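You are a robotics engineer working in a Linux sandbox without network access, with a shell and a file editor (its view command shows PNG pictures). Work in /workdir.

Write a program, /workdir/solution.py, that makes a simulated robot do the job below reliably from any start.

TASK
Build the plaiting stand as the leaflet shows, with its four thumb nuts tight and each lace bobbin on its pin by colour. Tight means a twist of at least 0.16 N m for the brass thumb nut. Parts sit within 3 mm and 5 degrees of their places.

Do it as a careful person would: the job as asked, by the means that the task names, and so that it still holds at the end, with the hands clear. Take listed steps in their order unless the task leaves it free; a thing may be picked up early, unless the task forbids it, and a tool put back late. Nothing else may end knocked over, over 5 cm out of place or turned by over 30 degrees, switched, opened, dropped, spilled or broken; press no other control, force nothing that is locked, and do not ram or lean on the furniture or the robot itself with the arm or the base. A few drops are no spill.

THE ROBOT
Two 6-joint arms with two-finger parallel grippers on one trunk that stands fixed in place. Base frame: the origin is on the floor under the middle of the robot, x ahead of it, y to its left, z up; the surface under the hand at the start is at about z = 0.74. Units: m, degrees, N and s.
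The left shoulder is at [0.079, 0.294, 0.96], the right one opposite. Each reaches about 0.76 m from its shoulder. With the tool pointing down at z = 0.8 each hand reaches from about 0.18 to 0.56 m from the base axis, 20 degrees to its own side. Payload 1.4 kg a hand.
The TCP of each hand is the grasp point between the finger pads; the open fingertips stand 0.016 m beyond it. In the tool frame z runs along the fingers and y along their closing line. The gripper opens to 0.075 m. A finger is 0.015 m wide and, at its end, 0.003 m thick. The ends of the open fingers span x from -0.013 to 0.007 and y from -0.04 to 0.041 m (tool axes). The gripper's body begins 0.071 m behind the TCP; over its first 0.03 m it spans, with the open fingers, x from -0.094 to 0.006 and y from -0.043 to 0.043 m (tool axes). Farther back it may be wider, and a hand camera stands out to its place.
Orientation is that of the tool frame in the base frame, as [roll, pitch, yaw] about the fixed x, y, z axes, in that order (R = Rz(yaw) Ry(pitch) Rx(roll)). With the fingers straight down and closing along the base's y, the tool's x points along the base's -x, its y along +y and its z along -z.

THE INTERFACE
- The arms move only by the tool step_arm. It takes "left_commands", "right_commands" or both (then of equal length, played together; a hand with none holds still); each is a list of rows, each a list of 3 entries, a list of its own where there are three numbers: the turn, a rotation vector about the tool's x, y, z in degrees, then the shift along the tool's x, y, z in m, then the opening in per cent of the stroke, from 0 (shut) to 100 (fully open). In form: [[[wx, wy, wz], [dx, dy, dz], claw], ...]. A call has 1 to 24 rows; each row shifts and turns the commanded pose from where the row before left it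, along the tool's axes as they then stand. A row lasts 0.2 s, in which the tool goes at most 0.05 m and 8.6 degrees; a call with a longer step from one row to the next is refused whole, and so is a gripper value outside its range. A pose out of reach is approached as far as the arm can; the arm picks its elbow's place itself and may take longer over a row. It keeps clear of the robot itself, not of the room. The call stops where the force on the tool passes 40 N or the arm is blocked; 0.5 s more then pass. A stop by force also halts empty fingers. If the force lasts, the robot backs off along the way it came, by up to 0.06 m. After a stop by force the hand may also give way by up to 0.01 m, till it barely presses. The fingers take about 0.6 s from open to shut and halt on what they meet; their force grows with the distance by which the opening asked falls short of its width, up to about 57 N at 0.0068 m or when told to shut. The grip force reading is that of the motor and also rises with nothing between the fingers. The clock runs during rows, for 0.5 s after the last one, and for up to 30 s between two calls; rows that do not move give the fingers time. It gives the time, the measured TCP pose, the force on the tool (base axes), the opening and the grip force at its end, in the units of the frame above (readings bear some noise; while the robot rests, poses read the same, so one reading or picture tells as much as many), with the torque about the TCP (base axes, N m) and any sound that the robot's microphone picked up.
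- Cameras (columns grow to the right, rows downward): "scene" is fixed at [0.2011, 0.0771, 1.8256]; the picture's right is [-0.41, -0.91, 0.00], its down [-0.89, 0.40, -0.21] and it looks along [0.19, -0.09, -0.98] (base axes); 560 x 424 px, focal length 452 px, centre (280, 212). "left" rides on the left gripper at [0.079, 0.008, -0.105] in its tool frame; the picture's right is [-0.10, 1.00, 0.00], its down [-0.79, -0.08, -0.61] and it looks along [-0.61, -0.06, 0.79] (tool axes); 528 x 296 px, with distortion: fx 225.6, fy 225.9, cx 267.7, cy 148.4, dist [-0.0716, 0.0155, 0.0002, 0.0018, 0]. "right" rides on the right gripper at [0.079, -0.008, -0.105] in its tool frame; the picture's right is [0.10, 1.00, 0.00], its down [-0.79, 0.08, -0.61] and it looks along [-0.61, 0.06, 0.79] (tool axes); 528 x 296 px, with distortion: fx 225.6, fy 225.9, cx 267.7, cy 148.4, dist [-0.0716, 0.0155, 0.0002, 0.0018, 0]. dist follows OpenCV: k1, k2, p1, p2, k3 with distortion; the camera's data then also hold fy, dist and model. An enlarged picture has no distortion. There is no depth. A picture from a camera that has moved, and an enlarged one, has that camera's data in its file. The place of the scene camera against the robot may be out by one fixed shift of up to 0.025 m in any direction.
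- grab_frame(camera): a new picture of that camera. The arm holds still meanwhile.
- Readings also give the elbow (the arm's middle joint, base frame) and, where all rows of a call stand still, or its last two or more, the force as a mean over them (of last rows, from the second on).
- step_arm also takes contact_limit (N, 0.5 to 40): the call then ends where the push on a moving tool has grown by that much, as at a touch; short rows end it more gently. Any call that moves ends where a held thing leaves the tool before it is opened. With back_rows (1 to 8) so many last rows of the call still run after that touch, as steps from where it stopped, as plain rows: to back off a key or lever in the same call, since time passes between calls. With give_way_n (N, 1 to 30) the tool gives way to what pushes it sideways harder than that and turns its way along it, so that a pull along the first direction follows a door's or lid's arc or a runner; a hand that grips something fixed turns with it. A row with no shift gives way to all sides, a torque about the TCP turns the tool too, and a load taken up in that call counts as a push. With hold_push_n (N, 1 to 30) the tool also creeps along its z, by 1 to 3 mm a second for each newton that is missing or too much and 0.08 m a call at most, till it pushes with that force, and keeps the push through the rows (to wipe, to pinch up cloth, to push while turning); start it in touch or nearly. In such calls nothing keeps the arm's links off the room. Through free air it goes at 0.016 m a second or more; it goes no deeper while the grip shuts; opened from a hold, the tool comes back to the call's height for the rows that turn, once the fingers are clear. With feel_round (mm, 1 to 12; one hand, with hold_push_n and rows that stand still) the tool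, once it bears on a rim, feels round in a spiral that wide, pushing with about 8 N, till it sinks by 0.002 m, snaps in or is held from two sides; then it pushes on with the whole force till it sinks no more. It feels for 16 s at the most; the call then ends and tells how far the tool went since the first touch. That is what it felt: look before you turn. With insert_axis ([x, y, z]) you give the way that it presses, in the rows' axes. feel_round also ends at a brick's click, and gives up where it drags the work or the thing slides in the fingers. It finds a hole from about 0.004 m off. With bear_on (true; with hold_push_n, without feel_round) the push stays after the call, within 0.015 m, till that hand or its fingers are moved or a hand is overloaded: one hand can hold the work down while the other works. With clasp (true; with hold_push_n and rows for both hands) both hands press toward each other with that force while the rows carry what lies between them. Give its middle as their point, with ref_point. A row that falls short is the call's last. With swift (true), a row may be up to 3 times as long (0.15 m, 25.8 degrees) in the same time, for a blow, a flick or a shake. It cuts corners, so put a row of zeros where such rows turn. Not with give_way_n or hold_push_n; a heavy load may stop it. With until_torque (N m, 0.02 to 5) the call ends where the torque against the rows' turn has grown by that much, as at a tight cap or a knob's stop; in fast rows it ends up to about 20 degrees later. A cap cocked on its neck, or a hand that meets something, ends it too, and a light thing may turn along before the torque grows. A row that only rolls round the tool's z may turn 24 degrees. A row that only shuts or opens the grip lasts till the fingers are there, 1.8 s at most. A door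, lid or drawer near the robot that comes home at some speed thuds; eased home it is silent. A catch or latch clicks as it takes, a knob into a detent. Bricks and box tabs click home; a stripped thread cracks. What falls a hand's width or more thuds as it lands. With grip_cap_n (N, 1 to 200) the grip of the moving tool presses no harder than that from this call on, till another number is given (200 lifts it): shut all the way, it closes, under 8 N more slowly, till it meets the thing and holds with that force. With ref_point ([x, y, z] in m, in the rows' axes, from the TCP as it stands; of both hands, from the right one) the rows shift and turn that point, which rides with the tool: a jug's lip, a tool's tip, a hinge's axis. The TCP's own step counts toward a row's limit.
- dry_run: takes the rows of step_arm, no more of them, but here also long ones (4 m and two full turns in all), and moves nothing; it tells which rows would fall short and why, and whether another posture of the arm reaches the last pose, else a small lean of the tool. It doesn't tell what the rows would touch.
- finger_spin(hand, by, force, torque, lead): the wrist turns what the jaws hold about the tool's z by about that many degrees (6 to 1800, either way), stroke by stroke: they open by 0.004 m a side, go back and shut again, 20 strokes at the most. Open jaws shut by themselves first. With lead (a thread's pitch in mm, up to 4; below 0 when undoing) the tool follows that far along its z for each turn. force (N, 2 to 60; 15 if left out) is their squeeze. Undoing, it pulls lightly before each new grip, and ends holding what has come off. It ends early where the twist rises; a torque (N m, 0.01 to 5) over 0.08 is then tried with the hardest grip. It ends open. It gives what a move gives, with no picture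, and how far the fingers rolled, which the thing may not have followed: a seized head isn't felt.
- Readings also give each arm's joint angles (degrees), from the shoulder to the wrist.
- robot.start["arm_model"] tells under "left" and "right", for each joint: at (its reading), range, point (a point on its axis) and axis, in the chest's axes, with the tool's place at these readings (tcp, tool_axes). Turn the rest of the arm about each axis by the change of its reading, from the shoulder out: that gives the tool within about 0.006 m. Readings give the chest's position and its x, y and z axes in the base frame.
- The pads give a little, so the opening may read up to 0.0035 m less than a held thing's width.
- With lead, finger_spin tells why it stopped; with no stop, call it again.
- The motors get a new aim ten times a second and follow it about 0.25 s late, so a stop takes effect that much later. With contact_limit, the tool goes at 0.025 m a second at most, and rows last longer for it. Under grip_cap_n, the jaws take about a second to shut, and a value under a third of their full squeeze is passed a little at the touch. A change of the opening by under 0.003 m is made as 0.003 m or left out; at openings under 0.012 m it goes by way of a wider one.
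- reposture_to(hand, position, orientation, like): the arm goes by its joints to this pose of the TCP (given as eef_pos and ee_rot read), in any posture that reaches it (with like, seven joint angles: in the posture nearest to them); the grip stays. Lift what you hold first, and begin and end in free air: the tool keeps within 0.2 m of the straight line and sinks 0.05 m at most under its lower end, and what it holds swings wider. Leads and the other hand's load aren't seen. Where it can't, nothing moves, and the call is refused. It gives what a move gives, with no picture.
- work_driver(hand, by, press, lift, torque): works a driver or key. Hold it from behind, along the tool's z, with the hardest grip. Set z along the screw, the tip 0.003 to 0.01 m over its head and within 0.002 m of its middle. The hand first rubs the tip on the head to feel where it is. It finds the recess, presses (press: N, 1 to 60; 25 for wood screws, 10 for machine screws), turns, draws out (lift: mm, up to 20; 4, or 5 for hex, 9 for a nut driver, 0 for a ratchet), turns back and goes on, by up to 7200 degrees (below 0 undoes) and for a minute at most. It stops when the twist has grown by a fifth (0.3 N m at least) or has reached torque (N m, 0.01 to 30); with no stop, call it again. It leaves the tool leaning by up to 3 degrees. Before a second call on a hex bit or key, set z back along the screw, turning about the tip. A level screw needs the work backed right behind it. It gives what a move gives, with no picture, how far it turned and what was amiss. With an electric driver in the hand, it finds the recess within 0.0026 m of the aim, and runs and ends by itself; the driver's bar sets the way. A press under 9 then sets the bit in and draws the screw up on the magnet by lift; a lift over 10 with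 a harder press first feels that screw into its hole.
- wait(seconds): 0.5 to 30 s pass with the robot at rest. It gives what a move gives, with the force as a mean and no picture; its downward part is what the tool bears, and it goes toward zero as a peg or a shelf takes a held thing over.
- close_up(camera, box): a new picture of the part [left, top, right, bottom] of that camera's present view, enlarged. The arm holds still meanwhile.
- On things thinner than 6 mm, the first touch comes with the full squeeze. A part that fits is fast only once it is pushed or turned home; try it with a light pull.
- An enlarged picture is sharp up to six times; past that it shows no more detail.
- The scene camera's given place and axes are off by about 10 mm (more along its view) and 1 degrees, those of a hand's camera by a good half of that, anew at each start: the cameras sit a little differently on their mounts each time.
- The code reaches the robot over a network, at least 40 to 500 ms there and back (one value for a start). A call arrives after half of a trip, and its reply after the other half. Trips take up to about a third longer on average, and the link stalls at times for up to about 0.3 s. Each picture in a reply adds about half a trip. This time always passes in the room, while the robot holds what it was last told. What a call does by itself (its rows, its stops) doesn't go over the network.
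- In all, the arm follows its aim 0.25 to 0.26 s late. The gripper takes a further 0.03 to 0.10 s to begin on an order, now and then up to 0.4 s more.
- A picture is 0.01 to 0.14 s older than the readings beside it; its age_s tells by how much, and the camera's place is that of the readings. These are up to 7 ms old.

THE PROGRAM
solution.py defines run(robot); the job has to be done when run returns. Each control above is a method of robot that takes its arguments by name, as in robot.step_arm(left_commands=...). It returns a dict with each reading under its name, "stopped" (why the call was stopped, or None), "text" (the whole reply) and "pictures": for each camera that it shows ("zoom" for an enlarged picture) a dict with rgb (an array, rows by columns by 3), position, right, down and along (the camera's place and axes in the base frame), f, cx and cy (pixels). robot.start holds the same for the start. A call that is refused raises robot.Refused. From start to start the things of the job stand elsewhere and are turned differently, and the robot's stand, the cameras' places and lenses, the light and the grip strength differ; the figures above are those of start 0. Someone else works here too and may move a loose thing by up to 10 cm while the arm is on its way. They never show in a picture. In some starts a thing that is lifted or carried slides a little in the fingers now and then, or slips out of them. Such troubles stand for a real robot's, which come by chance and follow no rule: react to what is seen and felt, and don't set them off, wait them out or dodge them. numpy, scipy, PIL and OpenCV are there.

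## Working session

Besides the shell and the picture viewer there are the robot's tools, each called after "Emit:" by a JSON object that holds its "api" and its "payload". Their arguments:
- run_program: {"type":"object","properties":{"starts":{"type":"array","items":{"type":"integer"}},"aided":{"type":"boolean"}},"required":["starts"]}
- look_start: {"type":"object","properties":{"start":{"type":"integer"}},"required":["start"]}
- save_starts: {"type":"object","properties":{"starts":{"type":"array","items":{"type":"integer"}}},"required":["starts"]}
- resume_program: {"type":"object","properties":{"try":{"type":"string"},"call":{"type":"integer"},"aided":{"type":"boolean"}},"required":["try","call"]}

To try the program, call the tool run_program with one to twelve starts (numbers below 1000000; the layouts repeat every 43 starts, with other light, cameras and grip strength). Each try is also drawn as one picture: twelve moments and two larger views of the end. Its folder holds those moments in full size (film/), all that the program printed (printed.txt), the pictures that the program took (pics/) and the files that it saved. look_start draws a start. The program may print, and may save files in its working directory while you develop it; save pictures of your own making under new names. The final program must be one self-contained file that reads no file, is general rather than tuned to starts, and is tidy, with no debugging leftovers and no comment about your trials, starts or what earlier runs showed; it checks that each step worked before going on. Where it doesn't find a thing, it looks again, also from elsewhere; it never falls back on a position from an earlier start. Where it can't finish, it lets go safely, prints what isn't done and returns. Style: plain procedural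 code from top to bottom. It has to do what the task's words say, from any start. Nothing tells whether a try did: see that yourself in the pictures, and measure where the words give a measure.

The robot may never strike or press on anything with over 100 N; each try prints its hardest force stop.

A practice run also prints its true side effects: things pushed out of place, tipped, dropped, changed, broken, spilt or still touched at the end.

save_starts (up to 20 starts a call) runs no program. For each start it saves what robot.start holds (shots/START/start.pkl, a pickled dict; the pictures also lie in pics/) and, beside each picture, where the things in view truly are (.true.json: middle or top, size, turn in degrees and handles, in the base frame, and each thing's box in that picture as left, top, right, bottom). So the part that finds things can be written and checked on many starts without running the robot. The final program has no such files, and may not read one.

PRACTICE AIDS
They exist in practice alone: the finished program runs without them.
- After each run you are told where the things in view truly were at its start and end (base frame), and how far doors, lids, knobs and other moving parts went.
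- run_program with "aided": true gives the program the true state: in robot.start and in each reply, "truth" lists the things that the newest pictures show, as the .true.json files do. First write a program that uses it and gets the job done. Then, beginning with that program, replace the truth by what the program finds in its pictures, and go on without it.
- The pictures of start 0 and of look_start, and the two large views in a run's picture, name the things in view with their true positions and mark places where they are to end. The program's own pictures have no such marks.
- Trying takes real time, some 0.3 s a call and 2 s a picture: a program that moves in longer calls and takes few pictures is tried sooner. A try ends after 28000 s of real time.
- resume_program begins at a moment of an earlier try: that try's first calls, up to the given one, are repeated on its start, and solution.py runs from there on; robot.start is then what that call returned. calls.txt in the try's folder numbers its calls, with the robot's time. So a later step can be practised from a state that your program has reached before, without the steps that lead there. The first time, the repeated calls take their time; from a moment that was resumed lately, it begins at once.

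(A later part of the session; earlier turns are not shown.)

```bash
cd /workdir/src; wc -l *.py; cat h_place.py
```

```text
  289 a_base.py
  271 b_vision.py
   12 build.py
  122 c_shapes.py
  181 d_world.py
   50 dbg.py
  136 e_calib.py
  226 f_find.py
  164 g_grip.py
  331 h_place.py
   89 i_nuts.py
  154 j_job.py
 2025 total


# ---------------------------------------------------------------- measuring the stand and the held part

def seat_for(name, x, y, z, lead, rest=0, colour=None):
    """A part's place in the foot's frame. Over that place it engages at the height lead and slides down to rest."""
    return Record(kind=KINDS[name], p=np.array([x, y, z]) * MM, lead=lead * MM, rest=rest * MM, colour=colour)


STUDS = sum((pin(2.95, 2.05, 114, 124, x, y) for x, y in CORNERS), [])
SEATS = ([seat_for("weight", 0, 0, z + 6, 30.2 - z) for z in (0, 12)]
         + [seat_for("leg", x, y, 55, 13.5) for x, y in CORNERS]
         + [seat_for("top", 0, 0, 107, 24)]
         + [seat_for("nut", x, y, 120, 10, rest=6) for x, y in CORNERS]
         + [seat_for("guide", 0, 0, 111.5, 13)]
         + [seat_for("bobbin", x, y, 131, 18, colour=c) for (x, y), c in zip(PINS, PIN_COLOURS)])


def seated():
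    return [p for p in S.parts if p.seat]


def place_of(seat):
    return S.foot @ shift(*seat.p)


def in_hand(hand):
    return tool(hand) @ ARM[hand].hold


def stand_shape():
    """The storey of the stand that is being built, in the foot's frame."""
    upper = [p for p in seated() if p.seat.p[2] > 0.1]
    return sum((shifted(p.kind.shape, p.seat.p) for p in upper or seated()), STUDS if upper else FOOT)


def loose_things():
    held = [(arm.part.kind.shape, in_hand(hand)) for hand, arm in ARM.items() if arm.part]
    return held + [(p.kind.shape, p.T) for p in S.parts if not p.seat and all(p is not arm.part for arm in ARM.values())]


def move_stand(T):
    S.foot = T
    for p in seated():
        p.T = place_of(p.seat)


def fit_stand(pic, doubt):
    """Measures anew where the stand is; doubt is how far it may be off, in mm. Returns whether it was seen."""
    shape, cover = stand_shape(), loose_things()
    known = S.foot if doubt < 2 else pose(rz(heading(S.foot[:3, 0])), [*S.foot[:2, 3], FOOT_Z])
    T, share = locate(shape, known, [pic], doubt * np.array([1, 1, 0.5, 0.1, 0.1, 0.4]), 3 * doubt * MM, cover)
    log("   stand", doubt, round(share, 2), round(share_shown(shape, T, pic, cover), 2), (gap(T, S.foot) / np.repeat([MM, DEG], 3)).round(2))  #DBG
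    show("stand", [pic], [(shape, T)], cover)  #DBG
    seen = share > 0.48 and share_shown(shape, T, pic, cover) > 0.15
    if seen:
        move_stand(T)
    return seen


def seek_stand(pic):
    """Looks for the stand in a wide picture, as far round as it may have been moved."""
    shape, cover, shifts, found = stand_shape(), loose_things(), grid(0.125, 0.005), []
    for yaw in range(-44, 45, 4):
        T = pose(rz(heading(S.foot[:3, 0]) + yaw), [*S.foot[:2, 3], FOOT_Z])
        scores = scan(shape, T, pic, shifts, 3.0, spacing=9)
        found.append((scores.max(), shift(*shifts[scores.argmax()]) @ T))
    fits = [fit(shape, T, [pic], [10, 10, 2, 0.4, 0.4, 4], (10, 7, 5, 3, 2, 2), cover) for _, T in sorted(found, key=lambda f: -f[0])[:6]]
    T, share = max(fits, key=lambda f: f[1])
    log("   seek stand", round(share, 2), (gap(T, S.foot) / np.repeat([MM, DEG], 3)).round(1))  #DBG
    show("seek", [pic], [(shape, T)], cover)  #DBG
    seen = share > 0.62 and share_shown(shape, T, pic, cover) > 0.35
    if seen:
        move_stand(T)
    return seen


def view_stand(hand, at, doubt):
    """Measures the stand in a picture round the point at, and returns that picture."""
    pic = snap(hand, at, 0.27)
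    if fit_stand(pic, doubt) or fit_stand(pic, 4.0):
        return pic
    seek_stand(snap(hand, at, 0.6))
    raise Trouble("the stand is not where it was")


def view_hold(hand):
    """Measures anew how the part sits between the fingers, in which it may have slid."""
    arm, T, cover = ARM[hand], tool(hand), things()
    k, held = arm.part.kind, in_hand(hand)
    shape, focus = (k.shape + tenon(-55), act(held, -0.045 * UP)) if k.name == "leg" else (k.shape, held[:3, 3])
    pic = snap(hand, focus, 0.085 + 2.2 * k.radius)
    doubt = [1.2, 0.5, 1.2, 0.5, 0.8, 0.5]
    seen, share = locate(shape, held, [pic], doubt, 0.007, cover, T[:3, :3])
    if share < (0.58 if k.name == "leg" else 0.5):
        spins = (-4, 0, 4) if k.name == "top" else (0,)
        moved = [nudge(held, np.array([0, 0, -z * MM, 0, 0, a * DEG])) for z in (2, 5, 8, 11) for a in spins]
        if k.name == "leg":
            moved, least = moved + [T @ pose(ry(a)) @ arm.hold for a in (-6, -4, -2, 2, 4, 6)], 0.68
        else:
            doubt, least = [2, 0.7, 2, 1.5, 3, 3], 0.58
        fits = [fit(shape, X, [pic], doubt, (10, 7, 5, 4, 3, 2, 2), cover, T[:3, :3]) for X in moved]
        seen, share = max([(seen, share)] + [f for f in fits if f[1] > least], key=lambda f: f[1])
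    log("   hold", round(share, 2), round(share_shown(shape, seen, pic, things()), 2), (gap(inv(T) @ seen, arm.hold) / np.repeat([MM, DEG], 3)).round(2))  #DBG
    show("hold", [pic], [(shape, seen)], things())  #DBG
    if share > 0.5 or length(gap(seen, held)[:3]) < 1.5 * MM:
        arm.hold = inv(T) @ seen


def mouth_of(k, T):
    return act(T, -k.half * UP)


def miss_of(hand, seat):
    """From the seat to the held part, at the part's lower end."""
    return mouth_of(seat.kind, in_hand(hand)) - mouth_of(seat.kind, place_of(seat))


def is_in_place(part, pic, height=0.0):
    """Whether the picture shows the part on its seat, or that much above it."""
    k, T, cover = part.kind, shift(z=height) @ place_of(part.seat), things(part)
    seen, share = locate(k.shape, T, [pic], [0.7, 0.7, 3, 1, 1, 2], 3 * MM, cover)
    miss = gap(seen, T)
    log("   in place?", k.name, round(share, 2), round(share_shown(k.shape, T, pic, cover), 2), (miss / np.repeat([MM, DEG], 3)).round(1))  #DBG
    show("placed", [pic], [(k.shape, seen)], cover)  #DBG
    return share > 0.5 and length(miss[:2]) < 2.5 * MM and abs(miss[2]) < 2.5 * MM


# ---------------------------------------------------------------- setting a part on the stand

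RUN_UP = np.array([0.6, 1.0, 1.2, 1.2, 1.2, 1.0])   # degrees from which each joint comes in
OFFSETS = grid(6 * MM, 0.3 * MM)                    # where the seat may be, from where it is seen


def over(hand, seat, turned, d):
    """The tool pose that puts the held part at the offset d from its seat."""
    return shift(*d) @ place_of(seat) @ turned @ inv(ARM[hand].hold)


def land(hand, goal, beyond=()):
    """Comes down to the pose goal and beyond, each joint from its own side, so that friction acts alike every time."""
    way = np.where(joints(hand, goal) > joints(hand, shift(z=0.01) @ goal), 1, -1)
    way[[0, 4, 5]] = 1
    steps = [(13, 1), (13, 1), (10.5, 0.7), (8, 0.4), (6, 0.15), (4, 0), (2, 0), (0, 0)] + [(-z, 0) for z in beyond]
    path = [forward(hand, joints(hand, shift(z=z * MM) @ goal) - k * way * RUN_UP) for z, k in steps]
    if drive(hand, [shift(z=7 * MM) @ tool(hand)] + path, free=False):
        raise Trouble(f"the {hand} hand is blocked")


def likely_offset(hand, seat, blocked):
    """Where the seat most likely is, given the misses at which the part came down on its rim.

    One camera tells least about the distance along its line of sight; the height of the rim tells more."""
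    ray = mouth_of(seat.kind, in_hand(hand)) - camera(hand)[:3, 3]
    ahead = ray[:2] / length(ray[:2])
    along, across = OFFSETS[:, :2] @ ahead, OFFSETS[:, :2] @ [ahead[1], -ahead[0]]
    slope = length(ray[:2]) / max(-ray[2], 0.02)
    height = np.median([miss[2] for miss in blocked]) - seat.lead + 0.4 * MM
    chance = 1 / (1 + (along / (2.5 * MM)) ** 2 + (across / MM) ** 2) ** 2
    chance /= 1 + ((along + slope * height) / (slope * MM + 0.7 * MM)) ** 2
    for miss in blocked:
        chance *= 1 - 0.7 * np.exp(-(np.linalg.norm(OFFSETS - miss * [1, 1, 0], axis=1) / (1.1 * MM)) ** 4)
    side = int(len(OFFSETS) ** 0.5)
    return OFFSETS[cv2.GaussianBlur(chance.reshape(side, side), (0, 0), 2.5).argmax()]


def sink(hand, seat, drift):
    """Lowers the engaged part for as long as it follows. Returns how high over its seat it stays."""
    while True:
        height = miss_of(hand, seat)[2]
        goal = nudge(shift(z=-min(height + 3 * MM, 0.011)) @ tool(hand), -drift)
        drive(hand, line(tool(hand), goal, 0.003), free=False)
        left = miss_of(hand, seat)[2]
        log("   sink", (miss_of(hand, seat) / MM).round(1), S.reply[hand + "_force"])  #DBG
        if left < 1.5 * MM or left > height - 1.5 * MM:
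            return left


def on_thread(hand, seat):
    """Whether the held nut is seen where its stud's thread begins."""
    miss, ray = miss_of(hand, seat) - seat.rest * UP, in_hand(hand)[:3, 3] - camera(hand)[:3, 3]
    along = miss @ ray / length(ray)
    log("      thread", round(along / MM, 1), round(length(miss - along * ray / length(ray)) / MM, 1))  #DBG
    return abs(along) < 3.3 * MM and length(miss - along * ray / length(ray)) < 1.3 * MM


def view_before_top(plan, seat):
    """The held top hides the stand, so the stand is measured beforehand, from where the hand is going to be."""
    goal = shift(z=seat.lead + 0.01) @ plan.goal @ plan.grip
    take_turn(plan.hand)
    travel(plan.hand, shift(z=0.01) @ goal, plan.opening)
    land(plan.hand, goal)
    view_stand(plan.hand, place_of(seat)[:3, 3] - 0.02 * UP, 3.0)


def engage(hand, seat, turned):
    """Brings the held part onto its pin or into its hole, going round again where it comes down beside it."""
    arm, hides, mouth = ARM[hand], seat.kind.name == "top", mouth_of(seat.kind, place_of(seat))
    travel(hand, over(hand, seat, turned, (seat.lead + 0.02) * UP))
    goal = over(hand, seat, turned, (seat.lead + 0.01) * UP)
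    land(hand, goal)
    drift, offset, blocked = gap(tool(hand), goal) * [0.7, 0.7, 1, 1, 1, 1], np.zeros(3), []
    if not hides:
        view_stand(hand, mouth, 3.0)
    view_hold(hand)
    checkpoint("hover_" + seat.kind.name)  #DBG
    for attempt in range(10):
        goal = over(hand, seat, turned, seat.lead * UP + offset)
        land(hand, nudge(goal, -drift), (2, 4.5, 7, 9))
        log("   attempt", attempt, (miss_of(hand, seat) / MM - seat.lead / MM * UP).round(1), "offset", (offset / MM).round(1), "drift", (drift / np.repeat([MM, DEG], 3)).round(1), S.reply[hand + "_force"], S.reply["time_s"])  #DBG
        rim = max((miss[2] for miss in blocked), default=seat.lead)
        if not seat.rest and miss_of(hand, seat)[2] < rim - 0.8 * MM and sink(hand, seat, drift) < rim - 6 * MM:
            return True
        drift[:2] += 0.4 * gap(tool(hand), goal)[:2]
        if not hides:
            view_stand(hand, mouth, 1.0)
        slid = miss_of(hand, seat)[2] - seat.lead
        if slid > 3 * MM:
            arm.hold = inv(tool(hand)) @ shift(z=-slid) @ in_hand(hand)
        view_hold(hand)
        miss = miss_of(hand, seat)
        log("      seen", (miss / MM - seat.lead / MM * UP).round(1))  #DBG
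        if seat.rest and on_thread(hand, seat):
            return True
        blocked = [b for b in blocked if abs(b[2] - miss[2]) < 3 * MM] + [miss]
        if seat.rest and len(blocked) > 1 and miss[2] < 0.4 * seat.rest:
            arm.part.face = -UP
            return False
        offset = likely_offset(hand, seat, blocked)
    return False


def let_go(hand):
    """Takes the load off the arm, opens the fingers and lifts them."""
    arm = ARM[hand]
    drive(hand, [tool(hand)], free=False)
    stand_still(hand, 1, arm.plan.opening)
    arm.part = None
    glide(hand, shift(z=0.04) @ tool(hand), 0.008)


def lose(part, near):
    forget(part)
    S.dropped = np.array([*near[:2], BOARD_Z])


def confirm(part, hand=None, height=0.0):
    """Checks that the part is on its seat: from where the hand is, and if in doubt from elsewhere."""
    p = part.T[:3, 3]
    if hand and is_in_place(part, view_stand(hand, p, 2.0), height):
        return
    for aside in (0, 45, -45):
        hand = try_to_see(p + part.kind.half * UP, 0.17, aside=aside, slant=15, without=(part,))
        if hand and is_in_place(part, view_stand(hand, p, 3.0), height):
            return
    lose(part, p)
    raise Trouble(f"the {part.kind.name} is not on its seat")


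def set_down(plan, seat):
    """Sets the held part on its seat, with another turn of the hand where it does not go in."""
    part, hand, arm = plan.part, plan.hand, ARM[plan.hand]
    for _ in range(2):
        goal = easiest(hand, part, turns(part.kind, place_of(seat)), plan.grip, solids(), plan.opening, seat.lead + 0.02)[1]
        if goal is None or is_upside_down(part):
            break
        try:
            if engage(hand, seat, inv(place_of(seat)) @ goal):
                let_go(hand)
                part.seat, part.T = seat, place_of(seat)
                return confirm(part, hand, seat.rest)
            S.failed.append(goal @ plan.grip)
        except Trouble as trouble:
            if not (arm.part and holds(hand)):
                raise
            print("Trying again:", trouble)
        glide(hand, shift(z=0.02) @ tool(hand))
    raise Trouble(f"the {part.kind.name} does not go onto its seat")


# ---------------------------------------------------------------- putting a part down for a new grip

def put_down(hand, T):
    """Puts the held part down at the pose T, feeling round it where the part rests too high."""
    arm = ARM[hand]
    part, goal = arm.part, T @ inv(arm.hold)
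    travel(hand, shift(z=0.03) @ goal)
    for d in sorted(grid(4 * MM, 2 * MM), key=length):
        land(hand, shift(*d) @ shift(z=0.01) @ goal, (3, 6, 9, 11, 13))
        if tool(hand)[2, 3] < goal[2, 3] + 6 * MM:
            break
    part.T = in_hand(hand)
    if part.face is not None:
        part.face = part.T[:3, 2] * np.sign(part.face @ arm.plan.start[:3, 2])
    if not part.kind.square:
        R = rz(heading(T[:3, 2])) @ ry(90) if is_lying(T) else np.eye(3)
        part.T = pose(R, part.T[:3, 3] + (rest_height(part.kind, R) - rest_height(part.kind, T)) * UP)
    let_go(hand)


def free_spots(part):
    """Places on the board with room all round, the handiest first."""
    k, world, spots = part.kind, solids(part), []
    board = act(S.rack, grid(0.4, 0.02) + [-0.13, 0.226, 0])
    inner = np.abs(act(inv(S.rack), board) - [-0.13, 0.226, 0]) < [0.138, 0.333, 1]
    high = [v[world[1][:, 2] + world[2][:, 2] > BOARD_Z + MM] for v in world]
    for p in sorted(board[inner.all(1)], key=lambda p: length(p[:2] - [0.33, 0])):
        if p[0] > 0.25 and distances(high, p[None] + 2 * MM * UP).min() > max(k.radius, k.half) + 0.025:
            spots += [p] * all(length(p - q) > 0.05 for q in spots)
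    return spots


def plan_seating(part, start, seat, limit):
    return plan_move(part, start, [turns(part.kind, place_of(seat))], seat.lead + 0.02, limit)


def plan_relay(part, seat):
    """A move that leaves the part better placed for its seat: upright if that can be done, else lying."""
    k, spots = part.kind, free_spots(part)
    tips = heading([k.half, k.radius])    # the slope from which the part no longer falls back upright
    poses = lambda places, slope, yaws: [pose(R, p + rest_height(k, R) * UP) for p in places for R in (rz(a) @ ry(slope) for a in yaws)]
    if is_upside_down(part):
        return plan_move(part, part.T, [poses(spots[:4], -slope, range(-45, 46, 15)) for slope in (90, 80, 72)], 0.04)
    goal_sets = []
    if k.radius > k.half / 2:
        handy = (p for p in spots[:12] if plan_seating(part, shift(*p + k.half * UP), seat, HANDY - 5))
        handy = list(itertools.islice(handy, 4))
        goal_sets = [poses(handy, 0.325 * n * tips, range(0, 360, 15)) for n in (0, 1, -1, 2, -2)]
    if is_lying(part.T):
        goal_sets += [poses(spots[:4], 90, range(-45, 46, 15)), poses(spots[:4], 90, range(0, 360, 15))]
    return plan_move(part, part.T, goal_sets, 0.04)
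```

```bash
cd /workdir/src; cat j_job.py i_nuts.py
```

```text
# ---------------------------------------------------------------- the job

def colour_of(bobbin):
    bobbins = of_kind("bobbin")
    _, pins = linear_sum_assignment([[hue_gap(b.tint, c) for c in PIN_COLOURS] for b in bobbins])
    return next(PIN_COLOURS[n] for b, n in zip(bobbins, pins) if b is bobbin)


def parts_for(seat):
    return [p for p in loose(seat.kind.name) if seat.colour is None or colour_of(p) == seat.colour]


def part_on(seat):
    return next((p for p in seated() if p.seat is seat), None)


def is_done(seat):
    part = part_on(seat)
    return part is not None and (not seat.rest or part.tight)


def choose(seat):
    """The best plan for bringing a part to the seat, and whether it leads there directly."""
    if missing(seat.kind) and (S.dropped is not None or not parts_for(seat)):
        search([seat.kind], S.dropped)
        S.dropped = None
    if not parts_for(seat):
        raise Trouble(f"a {seat.kind.name} is not to be found")
    best = None
    for part in parts_for(seat):
        if (lean(part.T) < 35 or seat.kind.name == "leg") and not is_upside_down(part):
            best = plan_seating(part, part.T, seat, best.cost if best else np.inf) or best
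    if best is None or best.cost > HANDY:
        for plan in filter(None, (plan_relay(part, seat) for part in parts_for(seat))):
            if best is None or plan.cost < best.cost - 10:
                return plan, False
    if best is None:
        part = parts_for(seat)[0]
        if not part.kind.square:
            lose(part, part.T[:3, 3])
        raise Trouble(f"no way is open to take a {seat.kind.name}")
    return best, True


def fetch(seat):
    """One move of a part: onto the seat, or to a place from where it can be taken there."""
    plan, direct = choose(seat)
    if direct and seat.kind.name == "top":
        view_before_top(plan, seat)
    if inspect(plan) and any(p is plan.part for p in parts_for(seat)):
        take(plan)
        if direct:
            set_down(plan, seat)
        else:
            put_down(plan.hand, plan.goal)


def free_hands():
    """Leaves both hands empty: a held part goes back to where it came from, a lost one is noted."""
    for hand, arm in ARM.items():
        if arm.part and holds(hand):
            try:
                put_down(hand, arm.plan.start)
            except Trouble as trouble:
                print("Putting back:", trouble)
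        if arm.part and not holds(hand):
            lose(arm.part, in_hand(hand)[:3, 3])
            arm.part = None
        if not arm.part and arm.opening < 5 * MM:
            arm.aim = arm.read.copy()
            stand_still(hand, 1, arm.gap + 2 * MARGIN)


def work_on(seat):
    """Fills the seat, beginning anew where a step does not work."""
    deadline = S.reply["time_s"] + 900
    for _ in range(16):
        if S.reply["time_s"] > deadline:
            break
        if overtime(): break  #DBG
        try:
            if part_on(seat) is None:
                fetch(seat)
            if part_on(seat) and seat.rest:
                checkpoint("placed_nut")  #DBG
                tighten(part_on(seat))
            if is_done(seat):
                checkpoint("set_" + seat.kind.name)  #DBG
                return
        except (Trouble, S.robot.Refused) as trouble:
            print("Trying again:", trouble)
            log("TROUBLE", trouble)  #DBG
            checkpoint("trouble")  #DBG
            free_hands()
    raise Trouble(f"a {seat.kind.name} could not be fitted")


def open_seats():
    """The seats still to be filled, in the leaflet's order; among those of one step the far ones come first."""
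    steps = [s.kind.name for s in SEATS]
    far = lambda s: min(length(place_of(s)[:2, 3] - arm.base[:2]) for arm in ARM.values())
    return sorted((s for s in SEATS if not is_done(s)), key=lambda s: (steps.index(s.kind.name), s.p[2], -far(s)))


def check_stand():
    """Looks once more at the parts on the top; those that are not on their seats count as lost."""
    centre = np.r_[S.foot[:2, 3], TOP_Z]
    views = (try_to_see(centre + 0.035 * UP, 0.24, aside=aside, slant=10) for aside in (0, 40, -40))
    if not (hand := next(filter(None, views), None)):
        raise Trouble("the stand cannot be seen")
    view_stand(hand, centre, 3.0)
    parts = [p for p in seated() if p.kind.name in ("guide", "bobbin")]
    for part in [p for p in parts if not is_in_place(p, snap(hand, p.T[:3, 3], close_width(p.kind)))]:
        confirm(part)


def build():
    """Fills all seats and checks the result, taking up again what has come off meanwhile."""
    for _ in range(3):
        while open_seats():
            work_on(open_seats()[0])
        try:
            return check_stand()
        except Trouble as trouble:
            print("Trying again:", trouble)
    raise Trouble("the finished stand does not pass its check")


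def withdraw():
    """Lets go of what the hands hold and parks them."""
    for step in (free_hands, lambda: take_turn("left"), lambda: take_turn("right")):
        try:
            step()
        except (Trouble, S.robot.Refused) as trouble:
            print("While withdrawing:", trouble)


def run(robot):
    robot = Counted(robot)  #DBG
    if restore(robot.robot): return resume()  #DBG
    begin(robot)
    try:
        calibrate()
        survey()
        checkpoint("survey")  #DBG
        build()
        print("The stand is built.")
    except (Trouble, robot.Refused) as trouble:
        print("Stopped:", trouble)
        print("Not done:", ", ".join(" ".join(filter(None, (s.colour, s.kind.name))) for s in SEATS if not is_done(s)))
    withdraw()


# ---------------------------------------------------------------- tightening the thumb nuts

NUT_OPENING = 0.035
SNUG, TIGHT = 0.15, 0.28    # N m as read, which includes the wrist's friction


def round_nut(nut, grip, yaw):
    return pose(rz(yaw), nut.T[:3, 3]) @ grip


def plan_strokes(nut):
    """The hand, grip and yaws of the widest clockwise stroke round a nut."""
    world, best = solids(nut), None
    for tilt, hand in itertools.product(range(15, 56, 5), sorted(SIDE, key=lambda h: length(nut.T[:3, 3] - ARM[h].base))):
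        grip = shift(-3 * MM) @ grip_pose(nut.kind, tilt, -1.5 * MM)

        def possible(yaw):
            T = round_nut(nut, grip, yaw)
            return (min(room(hand, T), room(hand, shift(z=0.02) @ T)) > 7 and joints(hand, T)[2] > 42
                    and room_around(hand, T, world, NUT_OPENING) > 3 * MM)

        if best and best.worth >= 120 - tilt:
            break
        for usable, yaws in itertools.groupby(bearing(hand, nut.T[:3, 3]) + np.arange(80, -81, -5), possible):
            yaws = list(yaws)
            worth = min(yaws[0] - yaws[-1], 120) - tilt
            if usable and len(yaws) > 4 and (best is None or worth > best.worth):
                spare = max(0, (yaws[0] - yaws[-1] - 120) / 2)
                best = Record(worth=worth, hand=hand, grip=grip, first=yaws[0] - spare, last=yaws[-1] + spare)
                best.tilt = tilt  #DBG
    if best is None:
        raise Trouble("a thumb nut is out of reach for turning")
    log("strokes", best.hand, best.tilt, round(best.first), round(best.last))  #DBG
    return best


def arc(nut, plan, first, last, down=0.0):
    poses = [shift(z=-down) @ round_nut(nut, plan.grip, yaw) for yaw in np.linspace(first, last, 25)]
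    return eased(plan.hand, poses, 0.047)


def twist(hand):
    """The torque by which the nut resists a clockwise turn."""
    return S.reply[hand + "_moment"][2]


def stroke(nut, plan, down):
    """Grips the nut and turns it, in small steps once it resists. Returns the yaw reached and whether it is tight."""
    hand, arm = plan.hand, ARM[plan.hand]
    stopped = drive(hand, arc(nut, plan, plan.first, plan.last, down), 0.0, free=False, until_torque=SNUG)
    yaw = plan.first - (plan.first - heading(-tool(hand)[:3, 0]) + 30) % 360 + 30
    log("   stroke", round(yaw), (np.r_[gap(tool(hand), round_nut(nut, plan.grip, yaw))[:3] @ rz(yaw)] / MM).round(1), S.reply[hand + "_force"], twist(hand), arm.gap, S.reply["time_s"])  #DBG
    twists = []
    while stopped and yaw > plan.last + 3 and arm.gap > 0.015 and (len(twists) < 5 or max(twists[-2:]) > 0.1):
        yaw -= 3
        drive(hand, [round_nut(nut, plan.grip, yaw)], free=False)
        twists.append(twist(hand))
        log("      step", round(yaw), twists[-1], arm.gap)  #DBG
        if len(twists) > 1 and min(twists[-2:]) > TIGHT - 0.04 and twists[-1] > TIGHT:
            return yaw, True
    if not 0.015 < arm.gap < 0.024:
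        raise Trouble("the nut is not between the fingers")
    return yaw, False


def tighten(nut):
    """Runs the nut down its stud and tightens it, stroke by stroke."""
    plan = plan_strokes(nut)
    hand, start = plan.hand, lambda: round_nut(nut, plan.grip, plan.first)
    take_turn(hand)
    travel(hand, shift(z=0.03) @ start(), NUT_OPENING)
    view_stand(hand, nut.T[:3, 3], 3.0)
    glide(hand, start(), 0.005)
    for n in range(int(5000 / (plan.first - plan.last))):
        if n % 4 == 1:
            view_stand(hand, nut.T[:3, 3], 3.0)
        settle(hand, start(), 2.5 * MM, 2 * MM, 2)
        yaw, tight = stroke(nut, plan, 2 * MM if n < 4 else 0.0)
        if tight:
            drive(hand, [round_nut(nut, plan.grip, yaw + 6)], free=False)
            stand_still(hand, 1, NUT_OPENING)
            glide(hand, shift(z=0.04) @ tool(hand), 0.008)
            confirm(nut, hand)
            nut.tight = True
            return
        drive(hand, arc(nut, plan, yaw, plan.first), NUT_OPENING)
    raise Trouble("a thumb nut turns without getting tight")
```

```bash
cd /workdir/src; cat a_base.py d_world.py
```

```text
"""Builds the plaiting stand: weights, legs, top, thumb nuts, lace guide and bobbins.

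Every part is found by fitting its outline to the hand cameras' pictures. The arms are first
calibrated on the stand's foot. One hand works at a time, while the other is parked.
Poses are 4 x 4 matrices in the base frame; shapes are written in millimetres.
"""
import functools
import itertools
from types import SimpleNamespace as Record

import cv2
import numpy as np
from scipy.optimize import least_squares, linear_sum_assignment
from scipy.spatial import ConvexHull
from scipy.spatial.transform import Rotation

MM = 0.001
DEG = np.pi / 180
UP = np.array([0.0, 0.0, 1.0])
DOWN = np.diag([-1.0, 1.0, -1.0])
SIDE = {"left": 1.0, "right": -1.0}
OTHER = {"left": "right", "right": "left"}

S = Record()    # what is known of the stand and the loose parts
ARM = {}        # what is known of each arm


class Trouble(Exception):
    """A step did not work."""


# ---------------------------------------------------------------- poses

def pose(R=np.eye(3), p=(0, 0, 0)):
    T = np.eye(4)
    T[:3, :3], T[:3, 3] = R, p
    return T


def shift(x=0.0, y=0.0, z=0.0):
    return pose(p=(x, y, z))


def rx(a):
    c, s = np.cos(a * DEG), np.sin(a * DEG)
    return np.array([[1, 0, 0], [0, c, -s], [0, s, c]])


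def ry(a):
    c, s = np.cos(a * DEG), np.sin(a * DEG)
    return np.array([[c, 0, s], [0, 1, 0], [-s, 0, c]])


def rz(a):
    c, s = np.cos(a * DEG), np.sin(a * DEG)
    return np.array([[c, -s, 0], [s, c, 0], [0, 0, 1]])


def turn(w):
    return cv2.Rodrigues(np.array(w, float))[0]


def rotvec(R):
    return Rotation.from_matrix(R).as_rotvec()


def inv(T):
    return pose(T[:3, :3].T, -T[:3, :3].T @ T[:3, 3])


def act(T, P):
    return np.asarray(P, float) @ T[:3, :3].T + T[:3, 3]


def nudge(T, d):
    """T shifted by d[:3] and turned by d[3:] about its own origin, in base axes."""
    return pose(turn(d[3:]) @ T[:3, :3], T[:3, 3] + d[:3])


def gap(A, B):
    """The nudge that takes B to A."""
    return np.r_[A[:3, 3] - B[:3, 3], rotvec(A[:3, :3] @ B[:3, :3].T)]


def length(v):
    return float(np.linalg.norm(v))


def heading(v):
    return np.arctan2(v[1], v[0]) / DEG


def lean(T):
    return np.arccos(np.clip(T[2, 2], -1, 1)) / DEG


def is_lying(T):
    return bool(lean(T) > 50)


def tool_pose(p, yaw=0.0, tilt=0.0):
    """Fingers down, then tilted to point away along the heading yaw."""
    return pose(rz(yaw) @ ry(-tilt) @ DOWN, p)


# ---------------------------------------------------------------- kinematics

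LIMITS = np.array([[-148, 173], [-88, 118], [22, 175], [-88, 88], [2, 178], [-118, 118.0]])
UPPER_ARM, FOREARM, WRIST, HAND = 0.264, np.array([0.245, 0, 0.06]), 0.074, np.array([0.044, 0, 0.1663])


def chain(hand, q):
    """Elbow, wrist and tool pose of the faultless arm at the joint angles q."""
    s = SIDE[hand]
    R = rz(-s * q[0])
    shoulder = ARM[hand].base + 0.02 * R[:, 0]
    R = R @ ry(q[1])
    elbow = shoulder + UPPER_ARM * R[:, 2]
    R = R @ ry(q[2] - 90)
    wrist = elbow + R @ FOREARM
    R = R @ ry(q[3] - 90)
    p = wrist - WRIST * R[:, 2]
    R = R @ rx(s * (q[4] - 90)) @ rz(s * q[5]) @ DOWN
    return elbow, wrist, pose(R, p + R @ HAND)


def chain_angles(hand, T):
    """Joint angles of the faultless arm for the tool pose T; beyond its reach it is taken as stretched."""
    s = SIDE[hand]
    w = T[:3, 3] - T[:3, :3] @ HAND - ARM[hand].base
    swing = heading(w)
    M = rz(-swing) @ T[:3, :3] @ DOWN
    pitch = np.arctan2(M[0, 2], M[2, 2]) / DEG
    roll = -np.arcsin(np.clip(M[1, 2], -1, 1)) / DEG
    spin = heading((ry(pitch) @ rx(roll)).T @ M[:, 0])
    r = np.hypot(w[0], w[1]) - 0.02 + WRIST * np.sin(pitch * DEG)
    z = w[2] + WRIST * np.cos(pitch * DEG)
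    a, b, d = UPPER_ARM, length(FOREARM), max(np.hypot(r, z), 0.02)
    q2 = (np.arctan2(r, z) - np.arccos(np.clip((a * a + d * d - b * b) / (2 * a * d), -1, 1))) / DEG
    q3 = 180 - np.arccos(np.clip((a * a + b * b - d * d) / (2 * a * b), -1, 1)) / DEG + heading(FOREARM[[0, 2]])
    return np.array([-s * swing, q2, q3, pitch - q2 - q3 + 180, 90 + s * roll, s * spin])


def bend(q):
    """Degrees by which the arm's own weight bends its joints."""
    return np.array([0, 0.52 * np.sin(q[1] * DEG) - 0.26, 0, 0.62 * np.sin((q[1] + q[2] + q[3]) * DEG), 0, 0])


def forward(hand, q):
    """Where the tool truly is when the joints read q."""
    return ARM[hand].fixing @ chain(hand, q + ARM[hand].offset + bend(q))[2]


def joints(hand, T):
    """What the joints read when the tool truly is at the pose T."""
    q = chain_angles(hand, inv(ARM[hand].fixing) @ T) - ARM[hand].offset
    return q - bend(q)


def slack(hand, T):
    """Degrees left to each joint's limit at the tool pose T; the wrist may meet its stops before the readings say so."""
    read, true = (np.minimum(q - LIMITS[:, 0], LIMITS[:, 1] - q) for q in (joints(hand, T), chain_angles(hand, T)))
    return np.r_[read[:3], np.minimum(read[3:], true[3:] + 2)]


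def room(hand, T):
    """Degrees left to the nearest joint limit at the tool pose T; below zero out of reach."""
    return slack(hand, T).min()


def bearing(hand, p):
    return heading(np.asarray(p)[:2] - ARM[hand].base[:2])


# ---------------------------------------------------------------- moving the arms

STICTION = np.array([0.15, 0.5, 0.3, 0.2, 0.15, 0.2])   # degrees by which each joint trails its aim
STROKE = 0.075


def note(reply):
    """Takes over the readings of a reply."""
    S.reply = reply
    for hand, arm in ARM.items():
        R = Rotation.from_euler("xyz", reply[hand + "_ee_rot"], degrees=True).as_matrix()
        arm.read = chain_angles(hand, pose(R, reply[hand + "_eef_pos"]))
        arm.gap = reply[hand + "_finger_gap"]
    return reply


def tool(hand):
    return forward(hand, ARM[hand].read)


def camera(hand):
    return tool(hand) @ ARM[hand].mount


def holds(hand):
    """Whether the fingers still stand as far apart as when they took their part."""
    return ARM[hand].gap > ARM[hand].held - 5 * MM


def row(A, B, opening):
    D = inv(A) @ B
    return [(rotvec(D[:3, :3]) / DEG).tolist(), D[:3, 3].tolist(), float(np.clip(100 * opening / STROKE, 0, 100))]


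def drive(hand, path, opening=None, free=True, **options):
    """Plays tool poses as rows, each joint led by its stiction. Returns why it stopped, if it did.

    A move through free air also tells how far the arm rests from its aim."""
    arm, rows = ARM[hand], []
    if opening not in (None, arm.opening):
        arm.opening, rows = opening, [row(np.eye(4), np.eye(4), opening)]
    last, aims, way = arm.read, [], np.zeros(6)
    for T in path:
        q = joints(hand, T)
        step = q - last
        if np.abs(step).max() > 1e-6:
            way = np.clip(step / (0.1 * np.abs(step).max() + 0.02), -1, 1)
        aims.append(q + STICTION * way)
        last = q
    before = chain(hand, arm.aim)[2]
    for q in aims:
        for T in line(before, chain(hand, q)[2], 0.048, 8.3):
            rows.append(row(before, T, arm.opening))
            before = T
    for first in range(0, len(rows), 24):
        stopped = note(S.robot.step_arm(**{hand + "_commands": rows[first:first + 24]}, **options))["stopped"]
        if stopped:
            log("   stop:", hand, stopped)  #DBG
            arm.aim = arm.read.copy()
        if arm.part and not holds(hand):
            raise Trouble(f"the {arm.part.kind.name} has left the fingers")
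        if stopped:
            return stopped
    arm.aim = aims[-1]
    if free:
        aim = arm.aim + 0.3 * np.abs(way) * (arm.read + STICTION * way - arm.aim)
        arm.aim = np.clip(aim, arm.read - STICTION - 0.6, arm.read + STICTION + 0.6)
    return None


def line(A, B, step=0.045, twist=8.0):
    d = gap(B, A)
    n = int(max(1, np.ceil(length(d[:3]) / step), np.ceil(length(d[3:]) / (twist * DEG))))
    return [nudge(A, d * k / n) for k in range(1, n + 1)]


def swing(hand, A, B, step):
    """The way from A to B on which all joints turn evenly."""
    a, b = joints(hand, A), joints(hand, B)
    n = int(max(length(A[:3, 3] - B[:3, 3]) / step, np.abs(b - a).max() * 0.005 / step)) + 1
    return [forward(hand, a + (b - a) * k / n) for k in range(1, n + 1)]


def eased(hand, way, step):
    """Rows along the poses of way that gather speed, go step metres each, and slow down."""
    Q = np.array([joints(hand, T) for T in way])
    moved = np.linalg.norm(np.diff([T[:3, 3] for T in way], axis=0), axis=1)
    done = np.r_[0, np.cumsum(np.maximum(moved, np.abs(np.diff(Q, axis=0)).max(1) * 0.006) + 1e-9)]
    n = int(done[-1] / step) + (3 if done[-1] > step / 2 else 1)
    speed = np.minimum(np.minimum(np.arange(1, n + 1) / 2, np.arange(n, 0, -1) / 3), 1)
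    return [forward(hand, [np.interp(d, done, q) for q in Q.T]) for d in done[-1] * np.cumsum(speed) / speed.sum()]


def glide(hand, goal, step=0.01, opening=None, **options):
    """A straight move of the tool."""
    start = tool(hand)
    return drive(hand, eased(hand, [start] + line(start, goal, 0.005, 2), step), opening, **options)


def stand_still(hand, rows=1, opening=None, **options):
    arm = ARM[hand]
    if opening is not None:
        arm.opening = opening
    still = [row(np.eye(4), np.eye(4), arm.opening)] * rows
    return note(S.robot.step_arm(**{hand + "_commands": still}, **options))


def settle(hand, goal, across, upright=2.0 * MM, tries=5):
    """Repeats a small move until the tool is near enough to goal. Returns how far it is off sideways."""
    for attempt in range(tries + 1):
        miss = gap(tool(hand), goal)
        if attempt == tries or length(miss[:2]) < across and abs(miss[2]) < upright and length(miss[3:]) < 1.2 * DEG:
            return length(miss[:2])
        log("      settle", (miss / np.repeat([MM, DEG], 3)).round(1))  #DBG
        drive(hand, [goal])


# ---------------------------------------------------------------- keeping clear of things

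def things(*without):
    """Shapes and poses of all that stands about, without the given parts and what the hands hold."""
    gone = without + tuple(arm.part for arm in ARM.values())
    fixed = [(SLAB, np.eye(4))] + [(FOOT, S.foot)] * (S.foot is not None) + [(RACK, S.rack)] * (S.rack is not None)
    return fixed + [(p.kind.shape, p.T) for p in S.parts if not any(p is g for g in gone)]


def solids(*without):
    """The things' rods and boxes as arrays: axes, middles, half sizes and the radii round them."""
    R, middle, half, radius = [], [], [], []
    for shape, T in things(*without) + S.keep_off + [(TABLE, np.eye(4))]:
        for form, _, *a in shape:
            if form in ("rod", "box"):
                R.append(T[:3, :3])
                middle.append(act(T, (a[0], a[1], (a[2] + a[3]) / 2)))
                half.append((a[4:] if form == "box" else [0, 0]) + [(a[3] - a[2]) / 2])
                radius.append(a[4] if form == "rod" else 0)
    return [np.array(v, np.float32) for v in (R, middle, half, radius)]


def distances(world, P):
    R, middle, half, radius = world
    q = np.abs((P.astype(np.float32) - middle[:, None]) @ R) - half[:, None]
    side = np.hypot(np.maximum(q[..., 0], 0), np.maximum(q[..., 1], 0)) + np.minimum(q[..., :2].max(2), 0) - radius[:, None]
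    return np.hypot(np.maximum(side, 0), np.maximum(q[..., 2], 0)) + np.minimum(np.maximum(side, q[..., 2]), 0)


def clearance(world, balls):
    """The least room between the balls and the solids, as far as it is under 3 cm."""
    middle = balls[:, :3].mean(0)
    size = (np.linalg.norm(balls[:, :3] - middle, axis=1) + balls[:, 3]).max()
    near = distances(world, middle[None])[:, 0] < size + 0.03
    if not near.any():
        return 0.03
    return min(0.03, float((distances([v[near] for v in world], balls[:, :3]) - balls[:, 3]).min()))


def part_balls(k, T):
    rim = np.array([(np.cos(a), np.sin(a), 0) for a in np.arange(0, 360, 360 / (12 + k.radius // 0.004)) * DEG])
    P = [rim * k.radius * r + [0, 0, z] for r in (1, 0.6) for z in np.linspace(-k.half, k.half, int(k.half / 0.008) + 2)]
    return np.pad(act(T, np.vstack(P)), ((0, 0), (0, 1)))


def room_around(hand, T, world, opening, load=np.zeros((0, 4))):
    """The clearance of the hand at the pose T, of the balls it carries, and of its forearm."""
    balls = np.vstack([gripper_balls(round(opening, 3)), load])
    balls[:, :3] = act(T, balls[:, :3])
    elbow, wrist, _ = chain(hand, chain_angles(hand, T))
    forearm = np.pad(np.linspace(wrist, elbow, 6), ((0, 0), (0, 1)), constant_values=0.045)
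    return min(clearance(world, balls), clearance(world, forearm))


def within_reach(hand, T):
    """T, drawn toward the shoulder as far as the arm needs."""
    inward = -rz(bearing(hand, T[:3, 3]))[:, 0]
    drawn = (shift(*inward * d) @ T for d in np.arange(0, 0.3, 0.005))
    return next((X for X in drawn if room(hand, X) > 2), None)


def plain_way(hand, start, goal, free):
    """The lowest way up, across and down that stays clear of all things, as its stretches, and the room it has to spare."""
    ends = [min(free(T), 0.016) - 1.5 * MM for T in (start, goal)]
    best = None, -0.008
    for z in np.arange(min(start[2, 3], goal[2, 3]), max(start[2, 3], goal[2, 3], 0.95) + 0.15, 0.015):
        A, B = (T if z <= T[2, 3] else within_reach(hand, shift(z=z - T[2, 3]) @ T) for T in (start, goal))
        if A is None or B is None:
            break
        up, across, down = [start] + line(start, A, 0.01), [A] + swing(hand, A, B, 0.012), [B] + line(B, goal, 0.01)
        spare = np.inf
        for path, need in ((across, 0.016), (up, ends[0]), (down, ends[1])):
            for T in path:
                if spare > best[1]:
                    spare = min(spare, free(T) - need)
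        if spare > best[1]:
            best = [up, across, down], spare
        if spare >= 0:
            break
    return best


def winding_way(hand, start, goal, free):
    """The stretches of a way out of tight places: random steps climb from both ends until a clear stretch joins them."""
    ends = [(T[:3, 3], free(T) - 1.5 * MM) for T in (start, goal)]
    least = min(3, room(hand, start) - 0.5, room(hand, goal) - 0.5)

    def is_clear(A, B):
        way = swing(hand, A, B, 0.008)
        need = lambda T: min([0.014] + [near + 0.05 * length(T[:3, 3] - p) for p, near in ends])
        return all(room(hand, T) > least and free(T) > need(T) for T in way[::-5] + way)

    chance, trees = np.random.default_rng(len(S.failed)), ([[start]], [[goal]])
    for n in range(1500):
        own, other = trees[n % 2], trees[1 - n % 2]
        way = own[int(len(own) * chance.random() ** 3)]
        T = nudge(way[-1], chance.normal([0, 0, 0.03, 0, 0, 0], [0.025, 0.025, 0.025, 0.2, 0.2, 0.25]) * chance.uniform(0.3, 1.5))
        if T[2, 3] < 1.06 and T[2, 2] < -0.3 and room(hand, T) > least and is_clear(way[-1], T):
            own.append(way + [T])
            own.sort(key=lambda w: -w[-1][2, 3])
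            if is_clear(T, other[0][-1]):
                stops, stretches = (way + [T] + other[0][::-1])[::1 - 2 * (n % 2)], []
                while len(stops) > 1:
                    far = next(i for i in range(len(stops) - 1, 0, -1) if i == 1 or is_clear(stops[0], stops[i]))
                    stretches.append([stops[0]] + swing(hand, stops[0], stops[far], 0.01))
                    stops = stops[far:]
                log("   winding way", n, [(s[-1][:3, 3] / MM).round() for s in stretches])  #DBG
                return stretches
    log("   no winding way")  #DBG
    return None


def route(hand, start, goal, opening):
    """The stretches of a way that keeps the hand and its load clear of all things."""
    arm, world = ARM[hand], solids()
    load = part_balls(arm.part.kind, arm.hold) if arm.part else np.zeros((0, 4))
    free = lambda T: room_around(hand, T, world, opening, load)
    plain, spare = plain_way(hand, start, goal, free)
    return plain if spare > -4 * MM else winding_way(hand, start, goal, free) or plain


def travel(hand, goal, opening=None):
    """Takes the hand to the pose goal on a clear way."""
    arm = ARM[hand]
    opening = arm.opening if opening is None or arm.part else opening
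    ways = route(hand, tool(hand), goal, arm.gap if arm.part else max(opening, arm.gap))
    if ways is None:
        raise Trouble(f"no clear way for the {hand} hand")
    step = 0.025 if arm.part else 0.04
    first, *rest = (eased(hand, way, step) if length(gap(way[0], way[-1])) > 1e-6 else [] for way in ways)
    if first and opening > arm.opening:
        stopped = drive(hand, first) or drive(hand, sum(rest, []) + [goal], opening)
    else:
        stopped = drive(hand, sum(rest, first) + [goal], opening)
    if stopped or length(gap(tool(hand), goal)[:3]) > 0.015:
        raise Trouble(f"the {hand} hand did not get through")


def take_turn(hand):
    """Parks the other hand, so that this one has the table to itself."""
    other = OTHER[hand]
    rest = tool_pose([0.24, 0.385 * SIDE[other], 1.0], 0, 5)
    if length(gap(tool(other), rest)[:3]) > 0.02:
        travel(other, rest, STROKE)


# ---------------------------------------------------------------- looking at a place

def view_pose(hand, target, yaw, tilt, distance, rise=16.0):
    """A tool pose whose camera sees target from distance, rise degrees clear of the fingertips."""
    T = tool_pose(np.zeros(3), yaw, tilt)
    eye = T @ ARM[hand].mount
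    ray = eye[:3, :3] @ [0, -np.sin(rise * DEG), np.cos(rise * DEG)]
    return shift(*(target - distance * ray - eye[:3, 3])) @ T


def try_to_see(target, distance, hands=tuple(SIDE), aside=0, slant=0, without=()):
    """Brings a camera to see target, as nearly as can be from the side and at the slant asked for.

    Returns that camera's hand, or None where no view is to be had."""
    world, cover, options = solids(), things(*without), []
    for hand, turned, tilt, farther in itertools.product(hands, range(-90, 91, 15), range(-10, 51, 10), (0, 0.03, 0.06, 0.1)):
        T = view_pose(hand, target, bearing(hand, target) + turned, tilt, distance + farther)
        if room(hand, T) > 4:
            cost = abs(turned - aside) / 4 + abs(tilt - slant) + 300 * farther + 50 * length(target - ARM[hand].base)
            options.append((cost + max(0, 16 - slack(hand, T)[3]), hand, T))
    for _, hand, T in sorted(options, key=lambda o: o[0]):
        eye = Record(eye=T @ ARM[hand].mount)
        if unhidden(eye, target + grid(0.01, 0.01) + 3 * MM * UP, cover).mean() > 0.7:
            if room_around(hand, T, world, STROKE) > 0.02:
                try:
                    take_turn(hand)
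                    travel(hand, T, STROKE)
                except Trouble as trouble:
                    print("Leaving out a view:", trouble)
                    log("TROUBLE view", trouble)  #DBG
                    return None
                return hand
    return None
```

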